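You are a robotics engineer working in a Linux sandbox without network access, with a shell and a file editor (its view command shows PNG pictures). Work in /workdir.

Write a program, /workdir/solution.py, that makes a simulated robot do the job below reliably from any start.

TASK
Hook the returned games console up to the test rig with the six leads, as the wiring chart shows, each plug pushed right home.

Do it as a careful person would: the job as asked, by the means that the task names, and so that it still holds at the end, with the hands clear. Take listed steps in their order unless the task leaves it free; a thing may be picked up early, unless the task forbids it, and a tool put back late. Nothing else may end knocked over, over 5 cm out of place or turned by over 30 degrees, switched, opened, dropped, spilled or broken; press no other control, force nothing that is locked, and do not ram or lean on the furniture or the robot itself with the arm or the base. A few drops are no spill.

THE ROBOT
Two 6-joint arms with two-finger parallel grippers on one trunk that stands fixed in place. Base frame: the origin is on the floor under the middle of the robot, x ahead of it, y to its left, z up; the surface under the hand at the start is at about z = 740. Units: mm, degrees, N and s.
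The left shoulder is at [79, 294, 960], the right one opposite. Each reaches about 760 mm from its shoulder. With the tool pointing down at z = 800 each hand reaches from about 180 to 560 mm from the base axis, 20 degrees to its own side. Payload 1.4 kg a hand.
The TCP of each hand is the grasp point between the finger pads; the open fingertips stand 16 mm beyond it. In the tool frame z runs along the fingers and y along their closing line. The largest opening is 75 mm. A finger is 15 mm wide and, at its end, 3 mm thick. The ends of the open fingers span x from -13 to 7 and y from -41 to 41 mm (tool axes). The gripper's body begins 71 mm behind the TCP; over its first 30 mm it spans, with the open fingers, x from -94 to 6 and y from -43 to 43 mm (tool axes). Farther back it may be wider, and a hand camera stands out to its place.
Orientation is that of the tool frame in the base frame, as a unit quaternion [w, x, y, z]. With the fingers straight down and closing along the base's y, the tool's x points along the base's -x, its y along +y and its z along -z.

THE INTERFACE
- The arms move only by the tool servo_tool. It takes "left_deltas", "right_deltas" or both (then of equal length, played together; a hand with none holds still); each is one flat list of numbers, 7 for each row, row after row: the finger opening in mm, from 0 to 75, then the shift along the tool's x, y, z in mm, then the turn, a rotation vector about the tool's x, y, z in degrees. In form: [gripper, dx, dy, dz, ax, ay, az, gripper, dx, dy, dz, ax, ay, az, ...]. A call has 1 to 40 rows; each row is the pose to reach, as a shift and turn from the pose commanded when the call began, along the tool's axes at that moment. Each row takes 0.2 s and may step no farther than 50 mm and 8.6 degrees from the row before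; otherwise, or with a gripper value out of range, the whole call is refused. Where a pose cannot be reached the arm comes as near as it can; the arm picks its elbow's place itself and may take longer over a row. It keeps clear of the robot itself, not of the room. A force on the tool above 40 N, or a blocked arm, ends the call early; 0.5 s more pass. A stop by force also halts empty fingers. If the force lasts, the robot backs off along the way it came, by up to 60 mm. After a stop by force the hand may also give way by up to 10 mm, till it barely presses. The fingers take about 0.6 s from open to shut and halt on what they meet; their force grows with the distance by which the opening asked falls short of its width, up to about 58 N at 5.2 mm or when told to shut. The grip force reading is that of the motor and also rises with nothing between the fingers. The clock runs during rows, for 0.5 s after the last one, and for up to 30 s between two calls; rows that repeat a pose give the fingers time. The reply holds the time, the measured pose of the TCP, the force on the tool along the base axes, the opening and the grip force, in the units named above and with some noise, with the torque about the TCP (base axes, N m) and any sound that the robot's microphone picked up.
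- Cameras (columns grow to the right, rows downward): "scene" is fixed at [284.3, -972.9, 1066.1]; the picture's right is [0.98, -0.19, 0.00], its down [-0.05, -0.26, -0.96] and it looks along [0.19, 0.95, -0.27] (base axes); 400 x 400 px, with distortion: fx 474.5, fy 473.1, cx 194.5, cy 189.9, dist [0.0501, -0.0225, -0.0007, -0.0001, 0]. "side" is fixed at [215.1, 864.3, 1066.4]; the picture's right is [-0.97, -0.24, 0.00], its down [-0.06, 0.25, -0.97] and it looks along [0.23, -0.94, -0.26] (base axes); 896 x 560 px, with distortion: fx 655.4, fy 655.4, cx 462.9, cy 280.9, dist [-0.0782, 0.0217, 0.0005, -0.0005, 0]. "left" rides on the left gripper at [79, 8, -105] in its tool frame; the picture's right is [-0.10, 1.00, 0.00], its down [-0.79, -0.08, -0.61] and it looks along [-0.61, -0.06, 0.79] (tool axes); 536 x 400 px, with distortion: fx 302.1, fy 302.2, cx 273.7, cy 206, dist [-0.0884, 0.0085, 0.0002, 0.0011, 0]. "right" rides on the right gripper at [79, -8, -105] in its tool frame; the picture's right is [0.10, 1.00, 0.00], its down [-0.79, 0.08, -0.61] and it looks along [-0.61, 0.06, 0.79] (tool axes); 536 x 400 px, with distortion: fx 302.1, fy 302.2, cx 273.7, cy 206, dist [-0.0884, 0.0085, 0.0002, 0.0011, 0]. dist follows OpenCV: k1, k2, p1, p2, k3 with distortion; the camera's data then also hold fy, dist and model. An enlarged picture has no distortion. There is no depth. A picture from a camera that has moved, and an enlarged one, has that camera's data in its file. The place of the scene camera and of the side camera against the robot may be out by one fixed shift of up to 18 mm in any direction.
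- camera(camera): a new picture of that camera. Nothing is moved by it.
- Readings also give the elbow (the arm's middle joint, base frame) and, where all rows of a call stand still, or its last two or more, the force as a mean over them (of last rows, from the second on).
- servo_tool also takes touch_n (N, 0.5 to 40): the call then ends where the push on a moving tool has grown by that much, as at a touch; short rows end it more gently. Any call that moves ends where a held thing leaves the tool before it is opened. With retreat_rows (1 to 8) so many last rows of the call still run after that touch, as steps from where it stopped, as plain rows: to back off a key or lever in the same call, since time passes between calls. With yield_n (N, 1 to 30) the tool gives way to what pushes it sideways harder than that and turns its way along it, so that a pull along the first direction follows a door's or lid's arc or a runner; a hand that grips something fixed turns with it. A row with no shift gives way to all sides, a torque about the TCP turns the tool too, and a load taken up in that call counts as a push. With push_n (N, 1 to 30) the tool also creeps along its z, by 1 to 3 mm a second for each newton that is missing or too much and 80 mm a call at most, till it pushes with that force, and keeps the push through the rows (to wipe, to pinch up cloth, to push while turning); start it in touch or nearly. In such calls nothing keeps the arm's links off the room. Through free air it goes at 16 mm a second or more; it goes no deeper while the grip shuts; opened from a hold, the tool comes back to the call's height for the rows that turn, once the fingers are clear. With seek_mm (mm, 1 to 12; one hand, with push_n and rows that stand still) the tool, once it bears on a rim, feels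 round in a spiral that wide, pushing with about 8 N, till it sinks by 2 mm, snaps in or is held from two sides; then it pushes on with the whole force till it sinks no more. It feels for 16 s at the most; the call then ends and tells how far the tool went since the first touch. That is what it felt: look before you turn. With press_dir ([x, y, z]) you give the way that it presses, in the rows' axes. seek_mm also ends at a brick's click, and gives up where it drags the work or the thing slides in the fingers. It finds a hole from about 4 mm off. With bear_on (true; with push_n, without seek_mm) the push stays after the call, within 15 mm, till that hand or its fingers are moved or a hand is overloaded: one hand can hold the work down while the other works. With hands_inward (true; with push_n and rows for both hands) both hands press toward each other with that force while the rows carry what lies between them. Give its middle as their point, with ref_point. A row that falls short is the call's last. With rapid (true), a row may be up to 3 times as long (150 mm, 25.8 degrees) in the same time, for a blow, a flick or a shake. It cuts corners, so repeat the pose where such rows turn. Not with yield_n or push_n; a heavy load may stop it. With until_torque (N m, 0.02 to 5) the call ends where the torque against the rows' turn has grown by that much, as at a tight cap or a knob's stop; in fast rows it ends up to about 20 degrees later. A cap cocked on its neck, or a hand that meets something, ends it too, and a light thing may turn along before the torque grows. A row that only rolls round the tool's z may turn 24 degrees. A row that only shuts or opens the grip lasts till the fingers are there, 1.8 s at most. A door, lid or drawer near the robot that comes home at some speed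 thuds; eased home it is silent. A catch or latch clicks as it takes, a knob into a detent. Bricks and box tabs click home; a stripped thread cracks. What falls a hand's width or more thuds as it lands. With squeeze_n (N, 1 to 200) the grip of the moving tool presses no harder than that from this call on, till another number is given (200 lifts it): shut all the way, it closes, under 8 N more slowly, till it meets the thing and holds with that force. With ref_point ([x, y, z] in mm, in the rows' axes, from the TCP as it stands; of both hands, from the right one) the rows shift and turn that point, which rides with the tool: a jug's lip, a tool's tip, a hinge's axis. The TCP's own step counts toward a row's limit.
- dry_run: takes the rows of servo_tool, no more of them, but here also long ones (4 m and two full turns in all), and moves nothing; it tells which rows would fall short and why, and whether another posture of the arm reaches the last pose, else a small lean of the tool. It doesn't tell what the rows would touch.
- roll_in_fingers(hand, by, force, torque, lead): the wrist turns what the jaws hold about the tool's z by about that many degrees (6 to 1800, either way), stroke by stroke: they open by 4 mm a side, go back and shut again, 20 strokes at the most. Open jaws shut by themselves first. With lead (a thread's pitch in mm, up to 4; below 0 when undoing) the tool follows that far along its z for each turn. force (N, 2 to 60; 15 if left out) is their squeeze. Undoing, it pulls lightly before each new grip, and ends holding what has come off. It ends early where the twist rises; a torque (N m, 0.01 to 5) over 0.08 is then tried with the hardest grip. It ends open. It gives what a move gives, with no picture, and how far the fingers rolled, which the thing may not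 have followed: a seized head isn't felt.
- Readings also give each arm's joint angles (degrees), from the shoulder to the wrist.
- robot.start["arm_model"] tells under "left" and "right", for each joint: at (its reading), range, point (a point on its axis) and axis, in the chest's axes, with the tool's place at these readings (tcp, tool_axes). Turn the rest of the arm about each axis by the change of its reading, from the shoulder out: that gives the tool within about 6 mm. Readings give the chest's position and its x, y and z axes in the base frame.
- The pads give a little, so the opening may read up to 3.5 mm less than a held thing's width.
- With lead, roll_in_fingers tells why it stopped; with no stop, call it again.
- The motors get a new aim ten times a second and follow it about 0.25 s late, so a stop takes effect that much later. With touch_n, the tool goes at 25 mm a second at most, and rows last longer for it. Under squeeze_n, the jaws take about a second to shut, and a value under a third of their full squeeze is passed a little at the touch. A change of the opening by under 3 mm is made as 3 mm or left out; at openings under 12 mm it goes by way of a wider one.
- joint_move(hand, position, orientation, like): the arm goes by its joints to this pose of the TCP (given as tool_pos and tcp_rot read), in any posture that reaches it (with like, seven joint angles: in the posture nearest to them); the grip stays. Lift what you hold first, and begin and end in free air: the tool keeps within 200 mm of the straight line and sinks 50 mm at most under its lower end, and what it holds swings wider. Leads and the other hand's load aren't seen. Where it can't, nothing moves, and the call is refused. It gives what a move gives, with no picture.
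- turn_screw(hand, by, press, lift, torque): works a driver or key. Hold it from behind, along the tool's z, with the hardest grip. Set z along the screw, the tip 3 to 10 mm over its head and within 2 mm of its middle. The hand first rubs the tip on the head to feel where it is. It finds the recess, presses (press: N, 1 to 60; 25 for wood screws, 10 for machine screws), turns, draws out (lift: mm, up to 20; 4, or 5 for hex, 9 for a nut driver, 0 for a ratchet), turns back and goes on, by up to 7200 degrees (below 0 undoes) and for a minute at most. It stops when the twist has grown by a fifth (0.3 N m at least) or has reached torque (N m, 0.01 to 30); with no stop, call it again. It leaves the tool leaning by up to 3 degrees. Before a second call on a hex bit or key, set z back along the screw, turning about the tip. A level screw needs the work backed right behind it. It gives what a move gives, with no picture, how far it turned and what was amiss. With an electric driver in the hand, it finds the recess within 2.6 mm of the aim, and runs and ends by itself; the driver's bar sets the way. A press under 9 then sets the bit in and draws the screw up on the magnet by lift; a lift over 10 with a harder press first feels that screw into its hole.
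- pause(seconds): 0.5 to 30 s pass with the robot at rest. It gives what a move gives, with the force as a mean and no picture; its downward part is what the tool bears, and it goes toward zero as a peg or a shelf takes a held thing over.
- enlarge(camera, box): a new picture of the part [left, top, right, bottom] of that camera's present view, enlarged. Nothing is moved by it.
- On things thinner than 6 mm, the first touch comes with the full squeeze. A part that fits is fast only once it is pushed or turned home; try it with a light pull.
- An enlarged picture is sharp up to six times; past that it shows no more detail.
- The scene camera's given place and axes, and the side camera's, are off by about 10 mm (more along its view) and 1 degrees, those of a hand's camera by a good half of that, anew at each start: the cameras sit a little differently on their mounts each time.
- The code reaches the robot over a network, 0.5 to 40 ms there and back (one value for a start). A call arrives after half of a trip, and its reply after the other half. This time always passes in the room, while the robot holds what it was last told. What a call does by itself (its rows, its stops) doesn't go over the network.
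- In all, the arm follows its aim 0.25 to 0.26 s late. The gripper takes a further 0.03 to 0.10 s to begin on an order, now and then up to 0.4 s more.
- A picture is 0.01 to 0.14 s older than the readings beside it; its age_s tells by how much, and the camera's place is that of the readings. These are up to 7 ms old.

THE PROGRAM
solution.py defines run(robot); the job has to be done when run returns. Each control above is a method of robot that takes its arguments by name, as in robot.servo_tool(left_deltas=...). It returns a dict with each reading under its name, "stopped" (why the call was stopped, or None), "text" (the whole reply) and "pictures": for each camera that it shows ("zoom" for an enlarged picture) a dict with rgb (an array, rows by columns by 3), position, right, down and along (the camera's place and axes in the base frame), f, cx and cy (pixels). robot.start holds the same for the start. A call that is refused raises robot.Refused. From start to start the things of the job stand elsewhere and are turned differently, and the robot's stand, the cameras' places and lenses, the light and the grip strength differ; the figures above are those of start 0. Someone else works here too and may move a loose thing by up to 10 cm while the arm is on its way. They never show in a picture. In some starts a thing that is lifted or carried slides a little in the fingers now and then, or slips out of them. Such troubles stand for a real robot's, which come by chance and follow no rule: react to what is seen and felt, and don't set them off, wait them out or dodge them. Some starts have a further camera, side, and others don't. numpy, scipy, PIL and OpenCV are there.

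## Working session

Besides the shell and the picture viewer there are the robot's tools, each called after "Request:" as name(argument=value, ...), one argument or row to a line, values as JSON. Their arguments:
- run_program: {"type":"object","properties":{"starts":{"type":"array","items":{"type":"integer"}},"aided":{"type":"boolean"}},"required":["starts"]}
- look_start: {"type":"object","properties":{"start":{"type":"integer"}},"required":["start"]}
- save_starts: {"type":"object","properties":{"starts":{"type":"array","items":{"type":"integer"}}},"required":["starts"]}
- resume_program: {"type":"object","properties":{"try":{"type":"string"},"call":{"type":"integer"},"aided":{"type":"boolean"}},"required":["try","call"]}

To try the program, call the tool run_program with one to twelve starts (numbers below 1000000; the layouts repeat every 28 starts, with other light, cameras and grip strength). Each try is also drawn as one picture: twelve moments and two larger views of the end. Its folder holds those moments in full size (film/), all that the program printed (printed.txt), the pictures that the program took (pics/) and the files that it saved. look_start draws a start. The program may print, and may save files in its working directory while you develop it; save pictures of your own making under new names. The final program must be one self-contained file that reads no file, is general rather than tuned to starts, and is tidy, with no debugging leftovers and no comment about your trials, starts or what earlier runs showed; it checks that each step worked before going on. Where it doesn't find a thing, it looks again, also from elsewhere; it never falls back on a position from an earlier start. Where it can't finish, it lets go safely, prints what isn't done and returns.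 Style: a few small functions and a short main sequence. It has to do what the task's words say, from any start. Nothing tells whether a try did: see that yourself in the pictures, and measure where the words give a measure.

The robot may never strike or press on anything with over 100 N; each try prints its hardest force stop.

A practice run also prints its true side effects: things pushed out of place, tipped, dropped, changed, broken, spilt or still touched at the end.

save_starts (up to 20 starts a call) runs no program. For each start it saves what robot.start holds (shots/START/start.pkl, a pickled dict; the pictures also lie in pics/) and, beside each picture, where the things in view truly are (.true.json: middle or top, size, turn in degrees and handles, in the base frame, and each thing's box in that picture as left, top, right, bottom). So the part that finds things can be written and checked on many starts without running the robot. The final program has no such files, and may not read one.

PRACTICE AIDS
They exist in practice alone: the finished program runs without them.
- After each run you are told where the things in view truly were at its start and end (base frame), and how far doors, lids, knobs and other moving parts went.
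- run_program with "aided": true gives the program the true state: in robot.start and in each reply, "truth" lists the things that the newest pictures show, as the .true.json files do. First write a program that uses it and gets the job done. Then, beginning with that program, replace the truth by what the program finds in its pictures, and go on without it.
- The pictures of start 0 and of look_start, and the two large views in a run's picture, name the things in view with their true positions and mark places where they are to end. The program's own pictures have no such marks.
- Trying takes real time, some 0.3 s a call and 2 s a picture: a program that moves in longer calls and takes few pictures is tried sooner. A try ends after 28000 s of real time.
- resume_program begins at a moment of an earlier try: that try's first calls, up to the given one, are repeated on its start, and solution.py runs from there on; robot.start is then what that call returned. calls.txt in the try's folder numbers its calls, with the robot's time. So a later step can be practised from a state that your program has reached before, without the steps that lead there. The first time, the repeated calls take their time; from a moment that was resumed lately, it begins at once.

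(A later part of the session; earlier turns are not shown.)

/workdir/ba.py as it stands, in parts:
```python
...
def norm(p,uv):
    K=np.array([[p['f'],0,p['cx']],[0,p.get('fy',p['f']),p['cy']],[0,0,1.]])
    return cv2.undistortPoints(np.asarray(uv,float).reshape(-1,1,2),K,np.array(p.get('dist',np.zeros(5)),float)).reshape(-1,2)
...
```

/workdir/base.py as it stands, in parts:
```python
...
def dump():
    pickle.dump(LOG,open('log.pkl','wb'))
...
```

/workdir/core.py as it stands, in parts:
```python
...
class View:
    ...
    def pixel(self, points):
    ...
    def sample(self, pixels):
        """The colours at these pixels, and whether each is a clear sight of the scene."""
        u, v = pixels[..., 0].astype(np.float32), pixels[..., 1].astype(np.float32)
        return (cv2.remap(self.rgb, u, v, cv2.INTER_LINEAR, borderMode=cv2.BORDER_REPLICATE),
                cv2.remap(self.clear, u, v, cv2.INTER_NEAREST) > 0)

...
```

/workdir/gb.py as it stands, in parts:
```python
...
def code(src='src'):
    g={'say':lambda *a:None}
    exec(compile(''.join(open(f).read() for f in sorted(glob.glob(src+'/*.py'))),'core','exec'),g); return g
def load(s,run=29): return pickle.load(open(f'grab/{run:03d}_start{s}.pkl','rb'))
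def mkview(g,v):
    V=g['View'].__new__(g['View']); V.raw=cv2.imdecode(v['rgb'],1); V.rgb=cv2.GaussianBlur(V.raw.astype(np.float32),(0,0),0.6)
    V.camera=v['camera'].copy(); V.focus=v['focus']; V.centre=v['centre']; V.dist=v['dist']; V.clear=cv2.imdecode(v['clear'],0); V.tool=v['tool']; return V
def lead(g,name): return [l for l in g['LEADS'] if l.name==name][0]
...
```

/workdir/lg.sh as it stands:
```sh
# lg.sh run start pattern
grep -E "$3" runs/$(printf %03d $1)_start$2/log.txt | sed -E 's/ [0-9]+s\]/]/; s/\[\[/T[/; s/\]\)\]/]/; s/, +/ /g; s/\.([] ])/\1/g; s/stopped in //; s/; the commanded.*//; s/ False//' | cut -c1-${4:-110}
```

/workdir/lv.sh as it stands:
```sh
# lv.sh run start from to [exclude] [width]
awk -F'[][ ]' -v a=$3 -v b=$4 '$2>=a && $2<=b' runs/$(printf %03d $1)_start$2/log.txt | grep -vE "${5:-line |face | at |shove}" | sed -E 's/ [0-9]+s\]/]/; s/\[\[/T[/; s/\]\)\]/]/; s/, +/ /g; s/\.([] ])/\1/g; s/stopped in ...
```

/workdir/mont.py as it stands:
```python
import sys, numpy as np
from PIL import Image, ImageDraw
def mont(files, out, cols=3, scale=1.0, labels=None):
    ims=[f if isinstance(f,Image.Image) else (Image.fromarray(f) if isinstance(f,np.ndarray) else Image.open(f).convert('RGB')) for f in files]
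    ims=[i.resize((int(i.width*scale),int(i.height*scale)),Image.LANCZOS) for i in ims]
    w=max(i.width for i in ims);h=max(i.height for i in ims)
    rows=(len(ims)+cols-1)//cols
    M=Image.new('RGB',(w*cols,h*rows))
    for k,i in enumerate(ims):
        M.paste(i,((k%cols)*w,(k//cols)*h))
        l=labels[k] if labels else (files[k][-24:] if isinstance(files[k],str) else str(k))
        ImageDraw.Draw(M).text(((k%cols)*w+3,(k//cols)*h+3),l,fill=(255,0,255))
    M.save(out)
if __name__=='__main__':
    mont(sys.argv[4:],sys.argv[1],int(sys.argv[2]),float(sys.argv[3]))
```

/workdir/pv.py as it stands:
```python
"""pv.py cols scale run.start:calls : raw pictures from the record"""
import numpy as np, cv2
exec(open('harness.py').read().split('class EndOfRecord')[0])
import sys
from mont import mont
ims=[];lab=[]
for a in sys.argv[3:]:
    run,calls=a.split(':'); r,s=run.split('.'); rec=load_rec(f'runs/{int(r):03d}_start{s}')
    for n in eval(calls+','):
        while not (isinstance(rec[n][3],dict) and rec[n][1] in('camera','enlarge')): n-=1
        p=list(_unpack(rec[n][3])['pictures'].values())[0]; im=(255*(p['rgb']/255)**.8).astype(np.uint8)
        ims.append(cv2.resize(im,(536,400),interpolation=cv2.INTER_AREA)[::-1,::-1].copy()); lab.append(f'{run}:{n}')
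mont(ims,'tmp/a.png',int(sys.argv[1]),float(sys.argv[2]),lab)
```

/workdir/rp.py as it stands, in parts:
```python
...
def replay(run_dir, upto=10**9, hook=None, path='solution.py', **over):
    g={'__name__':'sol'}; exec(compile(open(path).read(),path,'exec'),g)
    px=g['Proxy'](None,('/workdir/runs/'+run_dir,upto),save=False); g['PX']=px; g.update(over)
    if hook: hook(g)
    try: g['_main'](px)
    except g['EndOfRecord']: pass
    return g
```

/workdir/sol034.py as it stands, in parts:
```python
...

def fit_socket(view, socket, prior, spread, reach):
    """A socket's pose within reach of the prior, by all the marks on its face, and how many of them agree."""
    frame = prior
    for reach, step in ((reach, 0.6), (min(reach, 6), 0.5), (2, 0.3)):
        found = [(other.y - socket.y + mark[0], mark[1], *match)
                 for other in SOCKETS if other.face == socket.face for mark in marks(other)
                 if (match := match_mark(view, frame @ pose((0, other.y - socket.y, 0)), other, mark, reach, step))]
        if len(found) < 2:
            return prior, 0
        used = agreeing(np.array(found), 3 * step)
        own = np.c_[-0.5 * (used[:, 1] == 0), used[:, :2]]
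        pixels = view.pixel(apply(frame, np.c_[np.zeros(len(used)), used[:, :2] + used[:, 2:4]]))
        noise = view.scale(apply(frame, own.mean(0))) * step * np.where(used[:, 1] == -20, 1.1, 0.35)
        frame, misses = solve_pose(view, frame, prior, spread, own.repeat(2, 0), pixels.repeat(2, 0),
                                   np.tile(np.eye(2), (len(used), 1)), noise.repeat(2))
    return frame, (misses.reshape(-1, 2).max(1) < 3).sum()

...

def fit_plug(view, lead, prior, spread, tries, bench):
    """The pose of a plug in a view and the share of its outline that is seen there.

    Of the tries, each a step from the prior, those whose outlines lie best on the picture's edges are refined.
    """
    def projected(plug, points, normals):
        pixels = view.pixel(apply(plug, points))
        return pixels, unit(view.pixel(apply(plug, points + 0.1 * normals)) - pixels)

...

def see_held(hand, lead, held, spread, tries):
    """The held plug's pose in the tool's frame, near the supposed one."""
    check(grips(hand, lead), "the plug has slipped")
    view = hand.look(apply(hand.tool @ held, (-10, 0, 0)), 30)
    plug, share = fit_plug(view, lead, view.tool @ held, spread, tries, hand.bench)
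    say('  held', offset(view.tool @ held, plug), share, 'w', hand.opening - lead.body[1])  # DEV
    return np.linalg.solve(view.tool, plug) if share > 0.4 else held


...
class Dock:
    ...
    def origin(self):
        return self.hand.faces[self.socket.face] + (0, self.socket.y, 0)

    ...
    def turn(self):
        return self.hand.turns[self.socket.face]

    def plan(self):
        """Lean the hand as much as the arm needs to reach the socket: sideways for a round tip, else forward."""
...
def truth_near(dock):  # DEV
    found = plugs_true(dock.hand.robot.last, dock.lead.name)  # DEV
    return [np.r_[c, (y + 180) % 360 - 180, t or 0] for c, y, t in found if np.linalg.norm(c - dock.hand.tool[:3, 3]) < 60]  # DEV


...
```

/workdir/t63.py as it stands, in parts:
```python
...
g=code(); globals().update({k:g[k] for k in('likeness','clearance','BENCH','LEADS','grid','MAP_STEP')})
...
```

```bash
cd /workdir && python3 pv.py 3 1 37.32:417,426,442,574,583,593; cat rp.py; for s in 40 45 55; do echo == $s; sh lg.sh 37 $s 'white DRIVE|TOUCH white|PECK|held' | grep -A22 -m1 'white DRIVE'; done
```

```text
"""offline replay: python3 rp.py run_dir [upto]; executes solution.py on the record with hooks drawing into IMS"""
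import sys, os, numpy as np
def replay(run_dir, upto=10**9, hook=None, path='solution.py', **over):
    g={'__name__':'sol'}; exec(compile(open(path).read(),path,'exec'),g)
    px=g['Proxy'](None,('/workdir/runs/'+run_dir,upto),save=False); g['PX']=px; g.update(over)
    if hook: hook(g)
    try: g['_main'](px)
    except g['EndOfRecord']: pass
    return g
== 40
[775] == white DRIVE [453.7 -410.2] -79.7
[785] held [0.9 0.2 2.3 3.3 -2.4 -0.2] 0.76 w -0.8
[793] TOUCH white [-1 0.5 5 ] T[511 -255 776 2 85]
[794] held [0 0.2 -2.7 -0.7 3.2 -0.2] 0.77 w -0.8
[811] held [0.2 0.1 -0 -1.1 0.5 -0.1] 0.63 w -1.0
[811] PECK (0 0) [-2.1 -0.7 -1.3] T[510 -256 771 1 89]
[819] TOUCH white [-0.6 0.3 3.5] T[511 -256 775 1 87]
[820] held [0.1 0.2 -1 0.1 -3.9 -0 ] 0.56 w -1.0
[831] held [0.1 0.2 -0.1 0.5 0.8 0 ] 0.56 w -1.0
[831] PECK (0 0) [-1.1 -0.2 -1.9] T[510 -257 772 1 84]
[847] held [0.1 0.1 -0.1 -1.5 -0.2 0.1] 0.56 w -1.0
[847] PECK (0 -1.2) [-0.7 0.2 -2.5] T[510 -256 771 1 85]
[860] held [-0.1 0.1 0.2 -0.4 -2.5 0.1] 0.65 w -1.0
[860] PECK (0 1.2) [-0.8 0.2 -0.2] T[510 -256 773 1 85]
[874] held [-0.1 0.1 0.4 -2.7 -3.3 0 ] 0.66 w -1.0
[874] PECK (1.2 0) [-1 1 0] T[510 -256 774 1 82]
[882] held [0.4 0.1 0.9 -1 -1 0.1] 0.56 w -1.0
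[882] PECK (-1.2 0) [-0.8 -0.8 0.5] T[510 -258 775 1 81]
[919] held [-0.4 0.1 0.2 -0 -0.9 -0.1] 0.83 w -0.8
[926] TOUCH white [-2.3 -0.1 4.4] T[501 -68 776 1 86]
[927] held [0 0 -1 0.4 -1.4 -0 ] 0.79 w -1.0
[937] held [0.1 0.1 -0.1 0.8 0 -0.1] 0.74 w -1.0
[937] PECK (0 0) [-0.6 0.4 -0.4] T[500 -68 772 0 85]
== 45
[313] == white DRIVE [438.4 -430.9] -64.26
[322] held [2.9 0.2 -1.3 -0.2 0.2 -0.2] 0.63 w -0.8
[329] TOUCH white [-0.6 0.2 5.9] T[512 -355 780 0 75]
[330] held [0.2 0.3 -1.5 -0.4 -2.4 -0.4] 0.78 w -1.0
[349] held [0.2 0.1 -0.3 -0.3 4.2 -0.2] 0.64 w -1.0
[349] PECK (0 0) [-1.5 0.9 -0.6] T[510 -355 777 1 74]
[356] TOUCH white [0.3 0.6 5.5] T[512 -356 781 1 75]
[357] held [-0.1 -0.1 -0.8 1 -5.8 -0.1] 0.64 w -1.0
[368] held [0 -0.1 0 -0.5 0.3 -0.1] 0.61 w -1.0
[368] PECK (0 0) [-1.3 -0.2 -1 ] T[511 -356 777 1 69]
[379] held [0.1 -0.1 0 0 -1.4 -0 ] 0.55 w -1.0
[379] PECK (0 -1.2) [-1.1 0 -0.7] T[511 -356 777 1 70]
[388] held [0.1 -0 -0.1 -0 -0.7 -0.1] 0.6 w -1.0
[388] PECK (0 1.2) [-0.7 -0.9 -0.1] T[511 -357 778 1 68]
[400] held [-0 0 0.1 0.1 -2.2 -0 ] 0.56 w -1.0
[400] PECK (1.2 0) [-0.7 1.4 0.8] T[511 -355 779 1 67]
[418] held [0.1 -0 -0.1 -0.2 0.7 -0.1] 0.64 w -1.0
[418] PECK (-1.2 0) [-1 -0.1 1.1] T[511 -356 780 1 65]
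[446] == white DRIVE [439.5 -426.1] -57.7
[456] held [2.3 0.2 -0.6 1.2 0.5 -0.1] 0.78 w -0.8
[463] TOUCH white [-1.5 0.5 3.9] T[509 -356 777 0 89]
[464] held [0.3 0.2 -0.7 -0.4 -0.7 -0.3] 0.7 w -0.8
[471] held [-0 0.1 0.7 -0.3 -9.5 -0.2] 0.77 w -0.8
== 55
[551] == white DRIVE [409.5 -315.8] -79.2
[560] held [0.2 0 1.2 0.8 -1.7 -0 ] 0.77 w -1.0
[567] TOUCH white [-1.7 0.8 4.2] T[511 -255 776 1 86]
[568] held [-0.2 0.3 -2 0.7 -3.2 -0.2] 0.59 w -1.2
[579] held [-0.1 0.2 0.2 -1.3 -5.8 -0.3] 0.59 w -1.2
[579] PECK (0 0) [-2.8 -0.4 -1 ] T[510 -256 772 1 83]
[587] TOUCH white [0.7 0.4 4.3] T[512 -256 780 1 76]
[588] held [0.2 0.1 -0.3 0.3 4 -0.2] 0.64 w -1.2
[594] held [0.1 0.2 0.1 0.9 -2.1 -0 ] 0.49 w -1.2
[594] PECK (0 0) [-2 -0.7 -1.2] T[510 -257 773 1 80]
[614] held [0.1 0.2 -0 0.6 0.5 0 ] 0.45 w -1.2
[614] PECK (0 -1.2) [-1.4 -0.4 -1.7] T[510 -257 774 1 78]
[623] held [-0.1 0 0.3 -1.2 -4.5 -0 ] 0.52 w -1.0
[623] PECK (0 1.2) [-1.2 0.3 1.5] T[510 -257 776 1 79]
[639] held [0.1 0.2 0.6 -1.1 -2.6 0 ] 0.44 w -1.2
[639] PECK (1.2 0) [-1.1 2 2 ] T[510 -255 777 1 75]
[655] held [0.3 0.1 1.2 -0.2 -2.5 0 ] 0.47 w -1.3
[655] PECK (-1.2 0) [-0.9 -0.9 1.8] T[510 -258 778 1 75]
[683] == white DRIVE [411 -314.8] -74.97
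[693] held [-0.7 0.1 1.5 2.7 -2.2 -0.1] 0.7 w -1.0
[700] TOUCH white [-2 1.3 4.6] T[511 -255 776 1 86]
[701] held [-0.1 0.1 -2.5 -0.5 -1.6 -0.1] 0.83 w -1.2
[709] held [0.1 0.2 -0.2 -0.5 0.7 -0.1] 0.56 w -1.2
```

View /workdir/tmp/a.png

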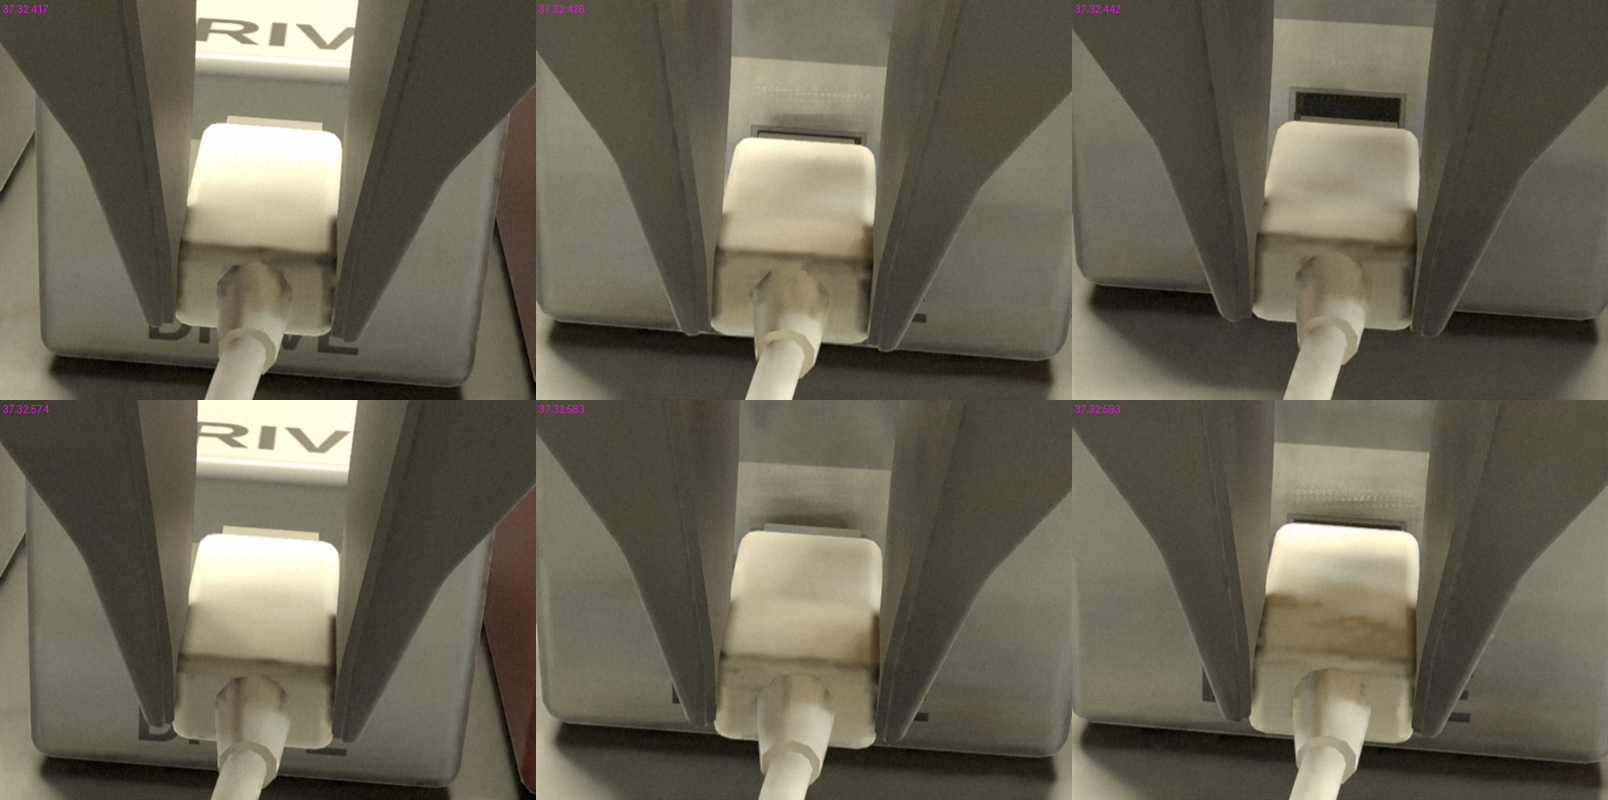

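```bash
cd /workdir && cat > t65.py <<'E'
"""collect every see_held call of runs: view, lead, prior, spread, tries, truth"""
import sys,pickle,os,numpy as np,cv2
from rp import replay
for d in sys.argv[1:]:
    run=os.path.basename(d); out=[]
    def hook(g):
        V=g['View']; init=V.__init__
        def __init__(self,p): init(self,p); self.raw=p['rgb']
        V.__init__=__init__
        sh=g['see_held']; fp=g['fit_plug']; last={}
        def fit_plug(view,*a): last['v']=view; r=fp(view,*a); last['r']=r; return r
        g['fit_plug']=fit_plug
        D=g['Dock']; plan=D.plan
        def plan2(self): last['dock']=self; return plan(self)
        D.plan=plan2
        def see_held(hand,lead,held,spread,tries):
            r=sh(hand,lead,held,spread,tries); v=last['v']; dock=last['dock']
            tr=[t for t in g['plugs_true'](g['PX'].last,lead.name) if np.linalg.norm(t[0]-hand.tool[:3,3])<60]
            out.append(dict(n=g['PX'].n,lead=lead.name,label=dock.socket.label,held=held,spread=spread,tries=tries,result=r,share=last['r'][1],bench=hand.bench,truth=tr,turn=dock.turn.copy(),origin=dock.origin.copy(),tool=hand.tool.copy(),opening=hand.opening,
              view=dict(rgb=cv2.imencode('.png',v.raw)[1],camera=v.camera.copy(),focus=v.focus,centre=v.centre,dist=v.dist,clear=cv2.imencode('.png',v.clear)[1],tool=v.tool)))
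            return r
        g['see_held']=see_held
    try: replay(run,10**9,hook,path='sol034.py')
    except Exception as e: print(run,'ERR',repr(e))
    pickle.dump(out,open(f'grab/{run}.held','wb')); print(run,len(out),flush=True)
E
cmp solution.py sol034.py; (time python3 t65.py runs/037_start32) 2>&1 | tail -5 & (python3 t65.py runs/037_start55 | tail -2); wait
```

```text
[1100 1489s] seated 12
037_start55 57
037_start32 59

real	4m51.112s
user	4m48.989s
sys	0m0.565s
```

```bash
cd /workdir && (nohup python3 t65.py runs/037_start40 runs/037_start45 runs/037_start46 runs/037_start29 runs/037_start33 runs/037_start50 runs/037_start63 runs/037_start65 runs/037_start54 > tmp/h1.log 2>&1 &) ; cat > t66.py <<'E'
from gb import *
g=code()
run=sys.argv[1]; H=pickle.load(open(f'grab/{run}.held','rb')); ns=list(map(int,sys.argv[2:])); ims=[]
for h in H:
    if h['n'] in ns:
        V=mkview(g,h['view']); L=lead(g,h['lead']); P=V.tool@h['result']
        im=np.ascontiguousarray((255*(V.raw/255)**.8).astype(np.uint8))
        im[V.clear==0]//=2
        pts,_=g['outline'](V,L,P)
        for p in V.pixel(g['apply'](P,pts)): cv2.circle(im,tuple(np.int32(p*16)),24,(255,0,255),-1,cv2.LINE_AA,4)
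        p=V.pixel(g['apply'](P,g['body_corners'](L)))
        for a,b in E: cv2.line(im,tuple(np.int32(p[a]*16)),tuple(np.int32(p[b]*16)),(0,200,255),1,cv2.LINE_AA,4)
        ims.append(cv2.resize(im,(536,400))[::-1,::-1].copy()); print(h['n'],g['offset'](np.linalg.inv(g['hold_on'](L)),h['result']),V.raw.shape,h['bench'])
mont(ims,'tmp/a.png',3,1,[str(n) for n in ns])
E
python3 t66.py 037_start32 417 426 442 461 482 506
```

```text
417 [ 3.6  0.   0.4 -0.  -1.5 -0. ] (396, 536, 3) [161.6 155.6 125.4]
426 [ 3.4  0.4 -1.4 -0.9 -3.8 -0.5] (396, 536, 3) [161.6 155.6 125.4]
442 [ 3.6  0.5 -1.4 -0.6 -3.5 -0.7] (396, 536, 3) [161.6 155.6 125.4]
461 [ 2.3  0.5 -1.9 -0.1 -6.5 -0.8] (396, 536, 3) [161.6 155.6 125.4]
482 [  2.6   0.6  -0.2  -0.3 -12.7  -0.8] (396, 536, 3) [161.6 155.6 125.4]
506 [  3.1   0.8   0.5   5.9 -10.8  -0.3] (396, 536, 3) [161.6 155.6 125.4]
```

View /workdir/tmp/a.png

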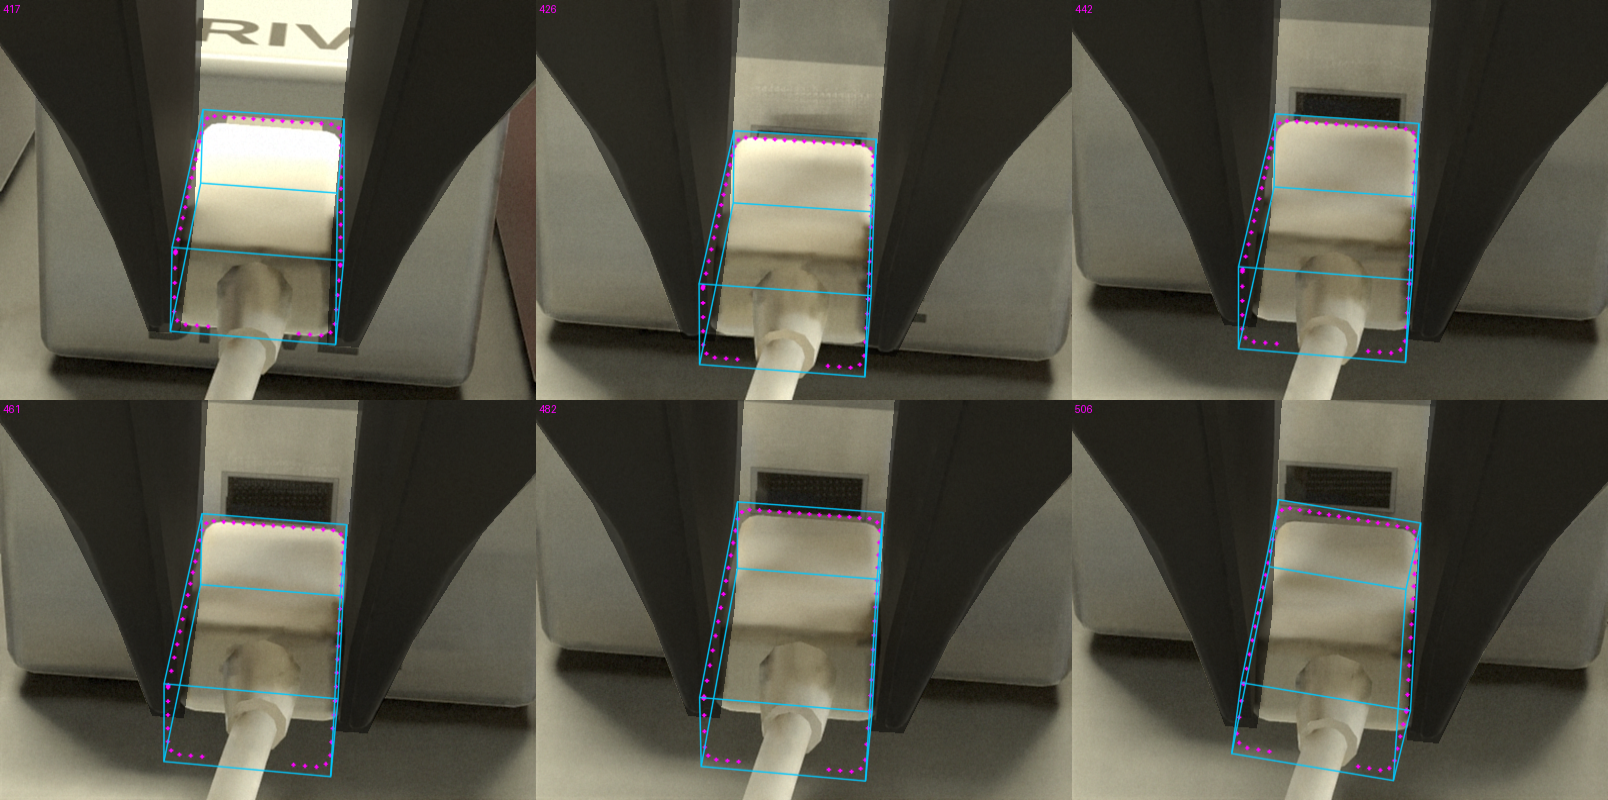

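```bash
cd /workdir && sh lv.sh 37 32 941 1160 'line|shove' 120; python3 pv.py 3 1 37.32:951,952,989 37.33:870 37.40:1328 37.54:859
```

```text
[941] plug [320.4 -74 748.5] -91.76 -1 [-3.8 0.6 -0.9 0.4 0 0.4] 0.98
[941] == black DC IN [320.4 -74 ] -91.76
[941] plan DC IN 25 0
[941] hold -4 (0 0 25) 175.14
[943] plug [320.9 -72.8 749.3] -91.81 -1 [-1.2 0.5 0.9 -0.2 0.3 -0 ] 0.97
[944] down -7 -0.77 0.1 room 175.14
[945] down 5 -1.49 0.7 room 175.14
[946] width -1.0
[947] flat -1 1.0 0.31
[950] held [-1.8 0.1 0.2 -1.5 -1.4 -0 ] 0.82 w -1.0
[951] face [-0.3 2.1 0.9 -0.1 0 0.2] 4
[952] face [-0.8 2.2 1.2 -0 0 0.3] 5
[952] FAILED serve the socket isn't to be seen
[953] DONE False [-36.7 1.1 30.1]
[958] face [1.5 2.5 0.2 -0.1 0.1 0.2] 11
[958] face [1.4 2.5 0.2 -0.1 0.1 0.2] 11
[959] face [0.7 0.2 -0.1 0 -0.1 0 ] 7
[959] INSPECT DC IN False empty 0.97
[961] face [-0.5 -1.5 -0.7 -0 0.2 -0 ] 13
[962] face [0.5 1.5 0.1 -0 -0.1 -0 ] 7
[962] INSPECT DC OUT True [-1.6 -0.1 -0.5 -0.1 0.5 -0.6] 0.8 hole None
[974] black [(2.18 316 -56 -90) (1.13 392 228 65) (0.93 519 -4 89) (0.85 503 -208 150)]
[974] try black [316 -56.4] -90.0
[974] hold -4 (0 0 25) 183.32
[977] plug [324.1 -70.5 749.8] -89.92 -2 [4 3.1 3.3 -2 -1.1 0.1] 1.0
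[977] tail 1.0 6
[977] hold -4 (0 0 25) 175.34
[979] plug [324.9 -67 748.4] -89.53 -1 [-3.5 0.9 -1.3 0.3 0.3 0.4] 1.0
[979] == black DC IN [324.9 -67 ] -89.53
[979] plan DC IN 25 0
[979] hold -4 (0 0 25) 174.89
[981] plug [323.5 -67.1 749.8] -89.57 -1 [0.1 -1.4 1.3 0.2 -0.2 -0 ] 1.0
[982] down -7 -0.11 0.3 room 174.89
[983] down 5 -0.6 0.3 room 174.89
[984] width -1.0
[985] flat -1 1.0 0.2
[988] held [1.1 0.1 -0.3 -1.5 -0.8 -0 ] 0.74 w -1.0
[989] face [-1.7 -0.8 0.5 0.1 0 -0.4] 5
[990] face [-2.5 -0.7 0.9 0.2 0 -0.2] 5
[990] FAILED serve the socket isn't to be seen
[991] DONE False [-33.6 0.1 31.3]
[996] face [-1.1 -0.3 0.1 0 0.1 0 ] 11
[996] face [-1 -0.3 0.1 -0 0 0 ] 11
[997] face [0.8 0.1 0.1 -0 -0.1 0 ] 7
[997] INSPECT DC IN False empty 0.97
[999] face [-0.4 -1.8 -0 0 -0.1 0 ] 17
[1000] face [0.3 1.9 0.2 -0 -0 -0 ] 7
[1000] INSPECT DC OUT True [-0.7 -0.2 -0.8 -1.5 0.5 -0.3] 0.75 hole None
[1012] black [(2.18 319 -54 -90) (1.7 521 -5 89) (1.16 520 -78 -90) (0.92 501 -211 150)]
[1012] try black [319.5 -54.7] -90.0
[1012] hold -4 (0 0 25) 179.61
[1015] plug [326.2 -70.6 749.6] -85.11 -1 [5.4 3.7 3.1 -1.2 -2 4.9] 1.0
[1015] tail 1.0 5
[1015] hold -4 (0 0 25) 177.79
[1017] plug [327 -67.2 748.4] -84.95 -1 [-3.4 1.1 -1.1 -0.3 0.7 0.2] 1.0
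[1017] == black DC IN [327 -67.2] -84.95
[1017] plan DC IN 25 0
[1017] hold -4 (0 0 25) 177.16
[1020] plug [327.2 -65.2 749.5] -84.98 -1 [-2 0.3 1.2 -0.3 0.1 -0 ] 1.0
[1021] down -7 -0.48 -0.23 room 177.16
[1022] down 5 0.24 0.67 room 177.16
[1023] width -1.0
[1024] flat -1 1.0 0.14
[1027] held [1.3 0.2 -0.1 -7.2 -1.7 -0.1] 0.52 w -1.0
[1028] face [-6.3 0 2.4 0.6 1.3 1.9] 6
[1030] face [1.8 -0.1 -0.5 0.5 -0 -0.5] 5
[1034] FAILED serve the hand is held back
[1035] DONE False [-48.4 32.2 -26.6]
[1036] STOP None ["left hand out of reach approached as far as the arm can: row 3 (row 3: the arm can't take that pose f
[1036] FAILED connect the arm was stopped
[1038] STOP None ["left hand out of reach approached as far as the arm can: row 1 (row 1: the arm can't take that pose f
[1039] STOP None ['left hand out of reach approached as far as the arm can: row 1 (row 1: joint 4 at its end (1 is at th
[1042] face [12.9 9.2 -2.5 -1.8 0.1 -6.9] 3
[1042] face [8.6 9.9 0 -1 0 -5.7] 2
[1044] console face [532.1 -82.9 775.6 -2.4 1.4 2.4] 8
[1045] console face [529.9 -84.4 775.5 -2.2 1 2.5] 6
[1047] console face [536.4 -79.8 779.6 -2.3 1.4 2.5] 9
[1049] console face [527 -112.5 760 -7.7 -7.9 -5.9] 6
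[1051] console face [535.1 -80.8 777.6 -2.5 1.3 2.2] 10
[1053] face [4.7 -2.5 -0.3 -1 -0.5 -1.4] 8
[1053] face [4.3 -2.6 -0.1 -0.9 -0.4 -1.2] 8
[1054] face [1.3 0.5 0.1 -0.2 -0.1 0 ] 6
[1054] INSPECT DC IN False empty 0.96
[1056] face [-0.8 -2.4 0.2 0 0.1 -0 ] 14
[1057] face [0.6 1.9 0.1 -0 -0.1 -0 ] 7
[1057] INSPECT DC OUT True [-0.7 -0.1 -0.5 0.2 0.5 -0.1] 0.73 hole None
[1069] black [(2.75 450 -23 -35) (1.45 525 1 89) (1.04 499 -210 150) (0.9 520 308 89)]
[1069] try black [450.4 -23.2] -35.0
[1069] hold -4 (0 0 25) 75.52
[1072] plug [464.7 -32.7 747.2] -33.73 0 [-4.9 0.5 0.7 -0.2 4.3 1.3] 0.97
[1072] tail 0.95 5
[1072] hold -4 (0 0 25) 61.82
[1074] plug [462.9 -27.8 747.9] -33.92 -1 [-4.3 3.1 0.4 -1.5 2.1 -0.2] 0.98
[1074] == black DC IN [462.9 -27.8] -33.92
[1074] plan DC IN 25 -13
[1074] hold -4 (0 0 25) 63.56
[1076] plug [460.2 -27.7 748 ] -33.76 -1 [-2.3 -1.4 -0.2 0.4 0.3 0.2] 0.98
[1077] down -7 0.81 0.32 room 63.56
[1078] down 5 0.72 1.72 room 63.56
[1079] width -1.0
[1080] flat -1 1.0 0.0
[1083] held [2.8 0.1 -0 -10 -0.8 -0 ] 0.58 w -1.0
[1084] face [-5.2 -0.3 1.1 0.7 1.6 1.9] 9
[1086] face [1.7 1 -2 -0.1 -0 -1 ] 7
[1088] face [-0.9 0.6 -0.4 0.1 0 -0.1] 5
[1088] at [-9.7 -0.7 7.1] T[495 -34 786 2 86]
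[1090] face [-0.1 0 0.2 0 0 -0 ] 5
[1090] at [-10.1 0 5.4] T[494 -33 785 2 87]
[1092] face [3.1 1.1 -0.9 -0.3 -0 -0.5] 7
[1092] TOUCH black [4.6 0.2 10 ] T[511 -33 787 2 87]
[1093] held [0.1 0 0.8 -1.5 -0.1 0 ] 0.47 w -1.0
[1096] face [-2 -0.4 -0.9 -0.1 0 -0.1] 6
[1096] at [-4 0.9 0.9] T[506 -32 777 1 86]
[1098] face [-0.2 -0.2 0.6 -0 0 -0 ] 6
[1098] at [-6.2 -0.5 -0.3] T[504 -33 777 1 87]
[1100] face [4 2.3 0.8 -0.1 -0 0.3] 5
[1101] held [-0.2 0 -1 4.5 -2.5 -0 ] 0.54 w -1.0
[1101] PECK (0 0) [3.9 -0 -0.9] T[514 -32 776 1 86]
[1105] face [-0.6 -0.3 -0.6 0.1 0 -0.4] 4
[1105] PUSH 15 [4.1 0 -1.2] False T[515 -31 777 0 82]
[1106] held [0.3 -0.1 1.2 2 -1.3 0 ] 0.46 w -1.0
[1110] face [0.8 0.1 -0.3 -0.1 -0 -0.1] 5
[1110] PUSH 21 [4 0.1 0.6] False T[515 -31 778 -1 81]
[1111] held [0.1 -0 0.2 1.9 0 0 ] 0.5 w -1.0
[1112] STOP row 6 (left hand): the arm was blocked
[1113] face [-1.4 -0.5 0 -0 0 -0.5] 5
[1114] STOP row 4 (left hand): the force on the tool passed its limit at 40 N (the readings are from after the stop)
[1115] face [-0.3 -0.1 -0.2 0 0 -0 ] 3
[1116] STOP row 7 (left hand): the arm was blocked
[1117] face [-0.3 -0 -0 0.1 0 0.3] 5
[1118] face [-0.4 -0.4 -0.1 0 0 0 ] 5
[1118] PUSH 27 [4.4 1.1 1.1] False T[515 -31 778 -1 81]
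[1119] held [0.1 -0 0.1 -1.2 -0.1 0.1] 0.42 w -1.0
[1120] STOP row 4 (left hand): the force on the tool passed its limit at 40 N (the readings are from after the stop)
[1121] face [0.4 0.1 0 -0.1 -0 -0.2] 5
[1122] STOP row 5 (left hand): the force on the tool passed its limit at 40 N (the readings are from after the stop)
[1123] face [0.6 0.8 -0.1 -0 -0 -0.1] 4
[1124] STOP row 6 (left hand): the arm was blocked
[1125] face [0.2 1.4 1.1 -0.1 -0 0.2] 4
[1126] face [-1.8 -1.5 -1.3 0.2 0 -0 ] 5
[1126] PUSH 33 [5.9 2 2.6] False T[515 -30 778 0 81]
[1127] held [-0 -0 -0 0.4 -0.2 0 ] 0.49 w -1.0
[1128] STOP row 5 (left hand): the force on the tool passed its limit at 43 N (the readings are from after the stop)
[1129] face [1.7 1.1 0.1 0.2 -0 -0.2] 5
[1130] STOP row 5 (left hand): the force on the tool passed its limit at 45 N (the readings are from after the stop)
[1131] face [-1.4 3.2 0.4 0 0 -0.1] 5
[1132] STOP row 6 (left hand): the force on the tool passed its limit at 40 N (the readings are from after the stop)
[1133] face [-0.3 2.6 0.4 -0.2 0 -0.3] 6
[1134] face [-0.1 -0.3 -0.5 -0.1 0 -0.1] 6
[1134] PUSH 39 [6.6 0.6 1.4] False T[516 -24 777 0 82]
[1135] held [0.1 -0.1 -0 -1.7 0.4 0.1] 0.46 w -1.0
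[1136] DONE False [6.1 0.7 0.7]
[1141] face [1.8 -3.7 5.8 2.1 1.4 -0.8] 3
[1141] face [2.5 -3.8 5.3 1.9 0.4 -1.1] 3
[1143] console face [529 -77.1 775.2 -2.5 0.1 1.3] 7
[1144] console face [515.3 -55 751.1 -7.1 0.1 -5.3] 3
[1146] console face [565.7 -57.8 743.8 -1.4 -0.4 2.7] 5
[1148] console face [533 -202 763.7 -8.4 0.2 -6.5] 6
[1150] console face [531.9 -74.5 777 -2.6 0 1 ] 6
[1152] face [-6 -0.8 12.5 3.3 1.4 1.7] 3
[1152] face [1.9 -1.2 1.8 -0.2 -0 -0.2] 7
[1153] face [0.5 0.1 0.5 -0 -0 0 ] 2
[1153] INSPECT DC IN False [-4.9 -0 0.6 5.5 -0.5 0.3] 0.76 hole None
[1153] == again DC IN 5.09
[1153] plan DC IN 25 -13
[1156] face [-1.8 0 -0.3 0.9 0.4 1.2] 6
[1158] face [-2.9 0.8 -0.6 0 0 -0.3] 5
[1158] at [7.9 -0.5 1.4] T[515 -24 775 -1 89]
[1160] face [-0.6 0.3 0.4 -0 0 -0.1] 5
[1160] at [5.1 -0.8 -0.8] T[515 -23 774 -4 91]
```

View /workdir/tmp/a.png

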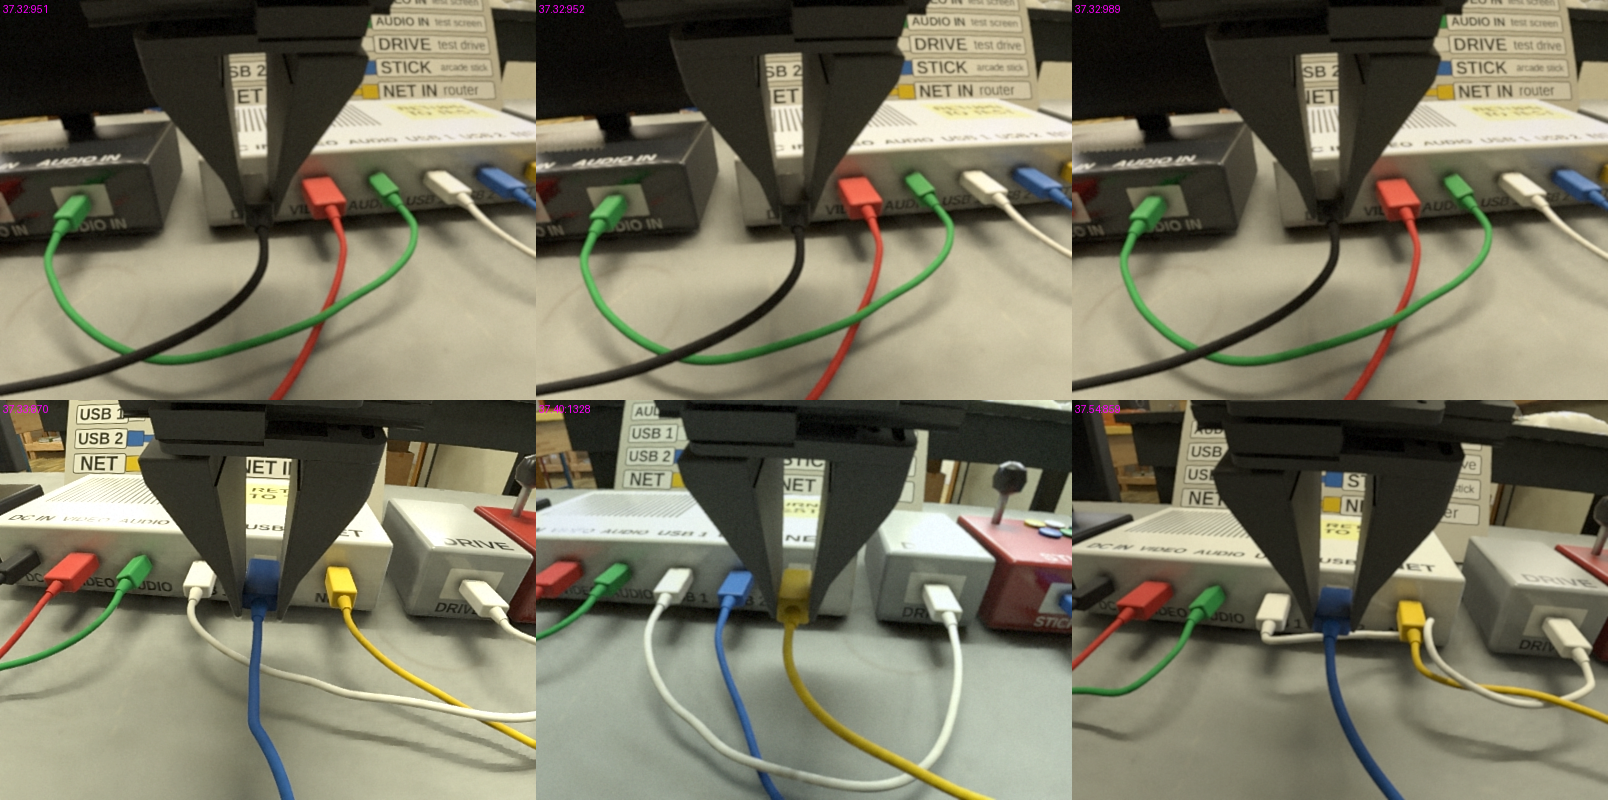

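```bash
cd /workdir && cat > t67.py <<'E'
"""collect face fits (view, socket, prior, result, count) from the first calls of runs"""
import sys,pickle,os,numpy as np,cv2
from rp import replay
upto=int(sys.argv[1])
for d in sys.argv[2:]:
    run=os.path.basename(d); out=[]
    def hook(g):
        V=g['View']; init=V.__init__
        def __init__(self,p): init(self,p); self.raw=p['rgb']
        V.__init__=__init__
        fs=g['fit_socket']
        def fit_socket(v,socket,prior,spread,reach):
            r=fs(v,socket,prior,spread,reach)
            tr=g['PX'].last.get('truth'); tr=tr['things'] if isinstance(tr,dict) else tr or []
            e=dict(n=g['PX'].n,label=socket.label,face=socket.face,prior=prior,spread=spread,reach=reach,result=r[0],count=r[1],truth=[t for t in tr if 'console' in t['name']],
              view=dict(rgb=cv2.imencode('.png',v.raw)[1],camera=v.camera.copy(),focus=v.focus,centre=v.centre,dist=v.dist,clear=cv2.imencode('.png',v.clear)[1],tool=v.tool))
            if out and out[-1]['n']==e['n'] and spread[1]==40:
                if e['count']>out[-1]['count']: out[-1]=e
            else: out.append(e)
            return r
        g['fit_socket']=fit_socket
    try: replay(run,upto,hook,path='sol034.py')
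    except Exception as e: print(run,'ERR',repr(e))
    pickle.dump(out,open(f'grab/{run}.face','wb')); print(run,len(out),flush=True)
E
python3 - <<'E'
import json,glob
f=sorted(glob.glob('/workdir/shots/0/pics/*side*.true.json'))[0]
t=json.load(open(f)); t=t['things'] if isinstance(t,dict) else t
for x in t:
    if 'plug' not in x['name'] and 'lead' not in x['name']: print(x)
E
time python3 t67.py 2000 runs/037_start32; cat tmp/h1.log
```

```text
[1170 1615s] seated 12
[1218 1674s] seated 12
037_start32 316
[1439 2046s] seated 11
[1546 2192s] seated 12
[1602 2263s] seated 12
037_start40 81
real	5m17.376s
user	5m11.317s
sys	0m0.636s
```

```bash
cd /workdir && ls shots/0/pics | head; python3 - <<'E'
import json,glob,pickle
t=json.load(open(sorted(glob.glob('/workdir/shots/0/pics/*scene*.true.json'))[0])); t=t['things'] if isinstance(t,dict) else t
print([x['name'] for x in t])
F=pickle.load(open('grab/037_start32.face','rb'))
print([f['truth'] for f in F if f['truth']][:1])
print([(f['n'],f['label'],int(f['count'])) for f in F if f['face']=='console'])
E
```

```text
000_left.json
000_left.png
000_left.true.json
000_right.json
000_right.png
000_right.true.json
000_scene.json
000_scene.png
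000_scene.true.json
000_side.json
['black lead', 'black plug', 'black plug', 'red lead', 'red plug', 'red plug', 'green lead', 'green plug', 'green plug', 'white lead', 'white plug', 'white plug', 'blue lead', 'blue plug', 'blue plug', 'yellow lead']
[]
[(14, 'VIDEO', 15), (37, 'USB 2', 25), (52, 'AUDIO', 30), (53, 'AUDIO', 0), (55, 'AUDIO', 33), (56, 'AUDIO', 17), (87, 'AUDIO', 28), (89, 'AUDIO', 28), (91, 'AUDIO', 28), (93, 'AUDIO', 27), (100, 'AUDIO', 28), (102, 'AUDIO', 28), (104, 'AUDIO', 28), (109, 'AUDIO', 28), (112, 'AUDIO', 28), (117, 'AUDIO', 25), (118, 'AUDIO', 14), (180, 'AUDIO', 27), (181, 'AUDIO', 13), (187, 'VIDEO', 18), (188, 'VIDEO', 12), (219, 'VIDEO', 21), (221, 'VIDEO', 23), (224, 'VIDEO', 23), (226, 'VIDEO', 24), (233, 'VIDEO', 25), (238, 'VIDEO', 24), (240, 'VIDEO', 24), (242, 'VIDEO', 24), (247, 'VIDEO', 24), (250, 'VIDEO', 21), (255, 'VIDEO', 16), (256, 'VIDEO', 8), (312, 'VIDEO', 17), (313, 'VIDEO', 0), (319, 'USB 1', 22), (320, 'USB 1', 14), (350, 'USB 1', 18), (352, 'USB 1', 19), (354, 'USB 1', 18), (356, 'USB 1', 17), (363, 'USB 1', 19), (368, 'USB 1', 19), (371, 'USB 1', 20), (373, 'USB 1', 18), (378, 'USB 1', 18), (382, 'USB 1', 18), (387, 'USB 1', 16), (388, 'USB 1', 8), (513, 'USB 1', 17), (514, 'USB 1', 8), (544, 'USB 1', 17), (545, 'USB 1', 8), (600, 'USB 1', 18), (601, 'USB 1', 8), (607, 'USB 2', 17), (608, 'USB 2', 11), (638, 'USB 2', 12), (640, 'USB 2', 11), (642, 'USB 2', 9), (644, 'USB 2', 8), (651, 'USB 2', 9), (653, 'USB 2', 8), (657, 'USB 2', 9), (662, 'USB 2', 12), (663, 'USB 2', 6), (727, 'USB 2', 11), (727, 'USB 2', 11), (728, 'USB 2', 6), (734, 'NET', 8), (734, 'NET', 8), (735, 'NET', 5), (790, 'NET', 8), (790, 'NET', 8), (791, 'NET', 5), (822, 'NET', 7), (824, 'NET', 7), (826, 'NET', 7), (828, 'NET', 8), (835, 'NET', 7), (839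, 'NET', 6), (841, 'NET', 8), (846, 'NET', 7), (850, 'NET', 8), (855, 'NET', 5), (855, 'NET', 5), (856, 'NET', 0), (862, 'DC IN', 11), (862, 'DC IN', 11), (863, 'DC IN', 7), (920, 'DC IN', 11), (920, 'DC IN', 11), (921, 'DC IN', 7), (951, 'DC IN', 4), (952, 'DC IN', 5), (958, 'DC IN', 11), (958, 'DC IN', 11), (959, 'DC IN', 7), (989, 'DC IN', 5), (990, 'DC IN', 5), (996, 'DC IN', 11), (996, 'DC IN', 11), (997, 'DC IN', 7), (1028, 'DC IN', 6), (1030, 'DC IN', 5), (1042, 'DC IN', 3), (1042, 'DC IN', 2), (1044, 'VIDEO', 8), (1045, 'VIDEO', 6), (1047, 'VIDEO', 9), (1049, 'VIDEO', 6), (1051, 'VIDEO', 10), (1053, 'DC IN', 8), (1053, 'DC IN', 8), (1054, 'DC IN', 6), (1084, 'DC IN', 9), (1086, 'DC IN', 7), (1088, 'DC IN', 5), (1090, 'DC IN', 5), (1092, 'DC IN', 7), (1096, 'DC IN', 6), (1098, 'DC IN', 6), (1100, 'DC IN', 5), (1105, 'DC IN', 4), (1110, 'DC IN', 5), (1113, 'DC IN', 5), (1115, 'DC IN', 3), (1117, 'DC IN', 5), (1118, 'DC IN', 5), (1121, 'DC IN', 5), (1123, 'DC IN', 4), (1125, 'DC IN', 4), (1126, 'DC IN', 5), (1129, 'DC IN', 5), (1131, 'DC IN', 5), (1133, 'DC IN', 6), (1134, 'DC IN', 6), (1141, 'DC IN', 3), (1141, 'DC IN', 3), (1143, 'VIDEO', 7), (1144, 'VIDEO', 3), (1146, 'VIDEO', 5), (1148, 'VIDEO', 6), (1150, 'VIDEO', 6), (1152, 'DC IN', 3), (1152, 'DC IN', 7), (1153, 'DC IN', 2), (1156, 'DC IN', 6), (1158, 'DC IN', 5), (1160, 'DC IN', 5), (1162, 'DC IN', 5), (1166, 'DC IN', 4), (1172, 'AUDIO', 7), (1172, 'AUDIO', 7), (1173, 'AUDIO', 4), (1179, 'VIDEO', 2), (1179, 'VIDEO', 0), (1181, 'VIDEO', 5), (1181, 'VIDEO', 5), (1182, 'VIDEO', 4), (1188, 'USB 1', 3), (1188, 'USB 1', 7), (1189, 'USB 1', 3), (1195, 'USB 2', 3), (1195, 'USB 2', 2), (1197, 'USB 2', 6), (1197, 'USB 2', 6), (1198, 'USB 2', 2), (1204, 'NET', 5), (1204, 'NET', 5), (1205, 'NET', 0), (1211, 'DC IN', 3),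 (1211, 'DC IN', 2), (1213, 'DC IN', 3), (1213, 'DC IN', 5), (1214, 'DC IN', 2)]
```

```bash
cd /workdir && cat > t68.py <<'E'
from gb import *
g=code(); F=pickle.load(open(f'grab/{sys.argv[1]}.face','rb')); Z=float(sys.argv[2]); ns=list(map(int,sys.argv[3:])); ims=[]
S={s.label:s for s in g['SOCKETS']}
for f in F:
    if f['n'] in ns:
        ns.remove(f['n'])
        V=mkview(g,f['view']); V.rgb=V.raw.astype(np.float32); s=S[f['label']]; T=f['result']@g['pose']((0,-s.y,0))
        y0=0 if s.face=='console' else np.sign(s.y)*310
        ys,xs=g['grid'](y0+np.arange(160,-160,-.2),np.arange(40,0,-.2))
        top,seen=V.sample(V.pixel(g['apply'](T,np.stack([xs,ys,0*xs+Z],-1))))
        ys,zs=g['grid'](y0+np.arange(160,-160,-.2),np.arange(Z,-34,-.2))
        fr,seen=V.sample(V.pixel(g['apply'](T,np.stack([0*ys,ys,zs],-1))))
        im=np.uint8(255*(np.vstack([top,fr])/255)**.8); cv2.putText(im,f"{f['n']} eye {g['apply'](np.linalg.inv(T),V.eye)}",(5,15),0,.5,(255,0,255))
        ims.append(im)
cv2.imwrite('tmp/a.png',np.vstack(ims)[...,::-1])
E
python3 t68.py 037_start32 30 37 52 87
```

```text
(no output)
```

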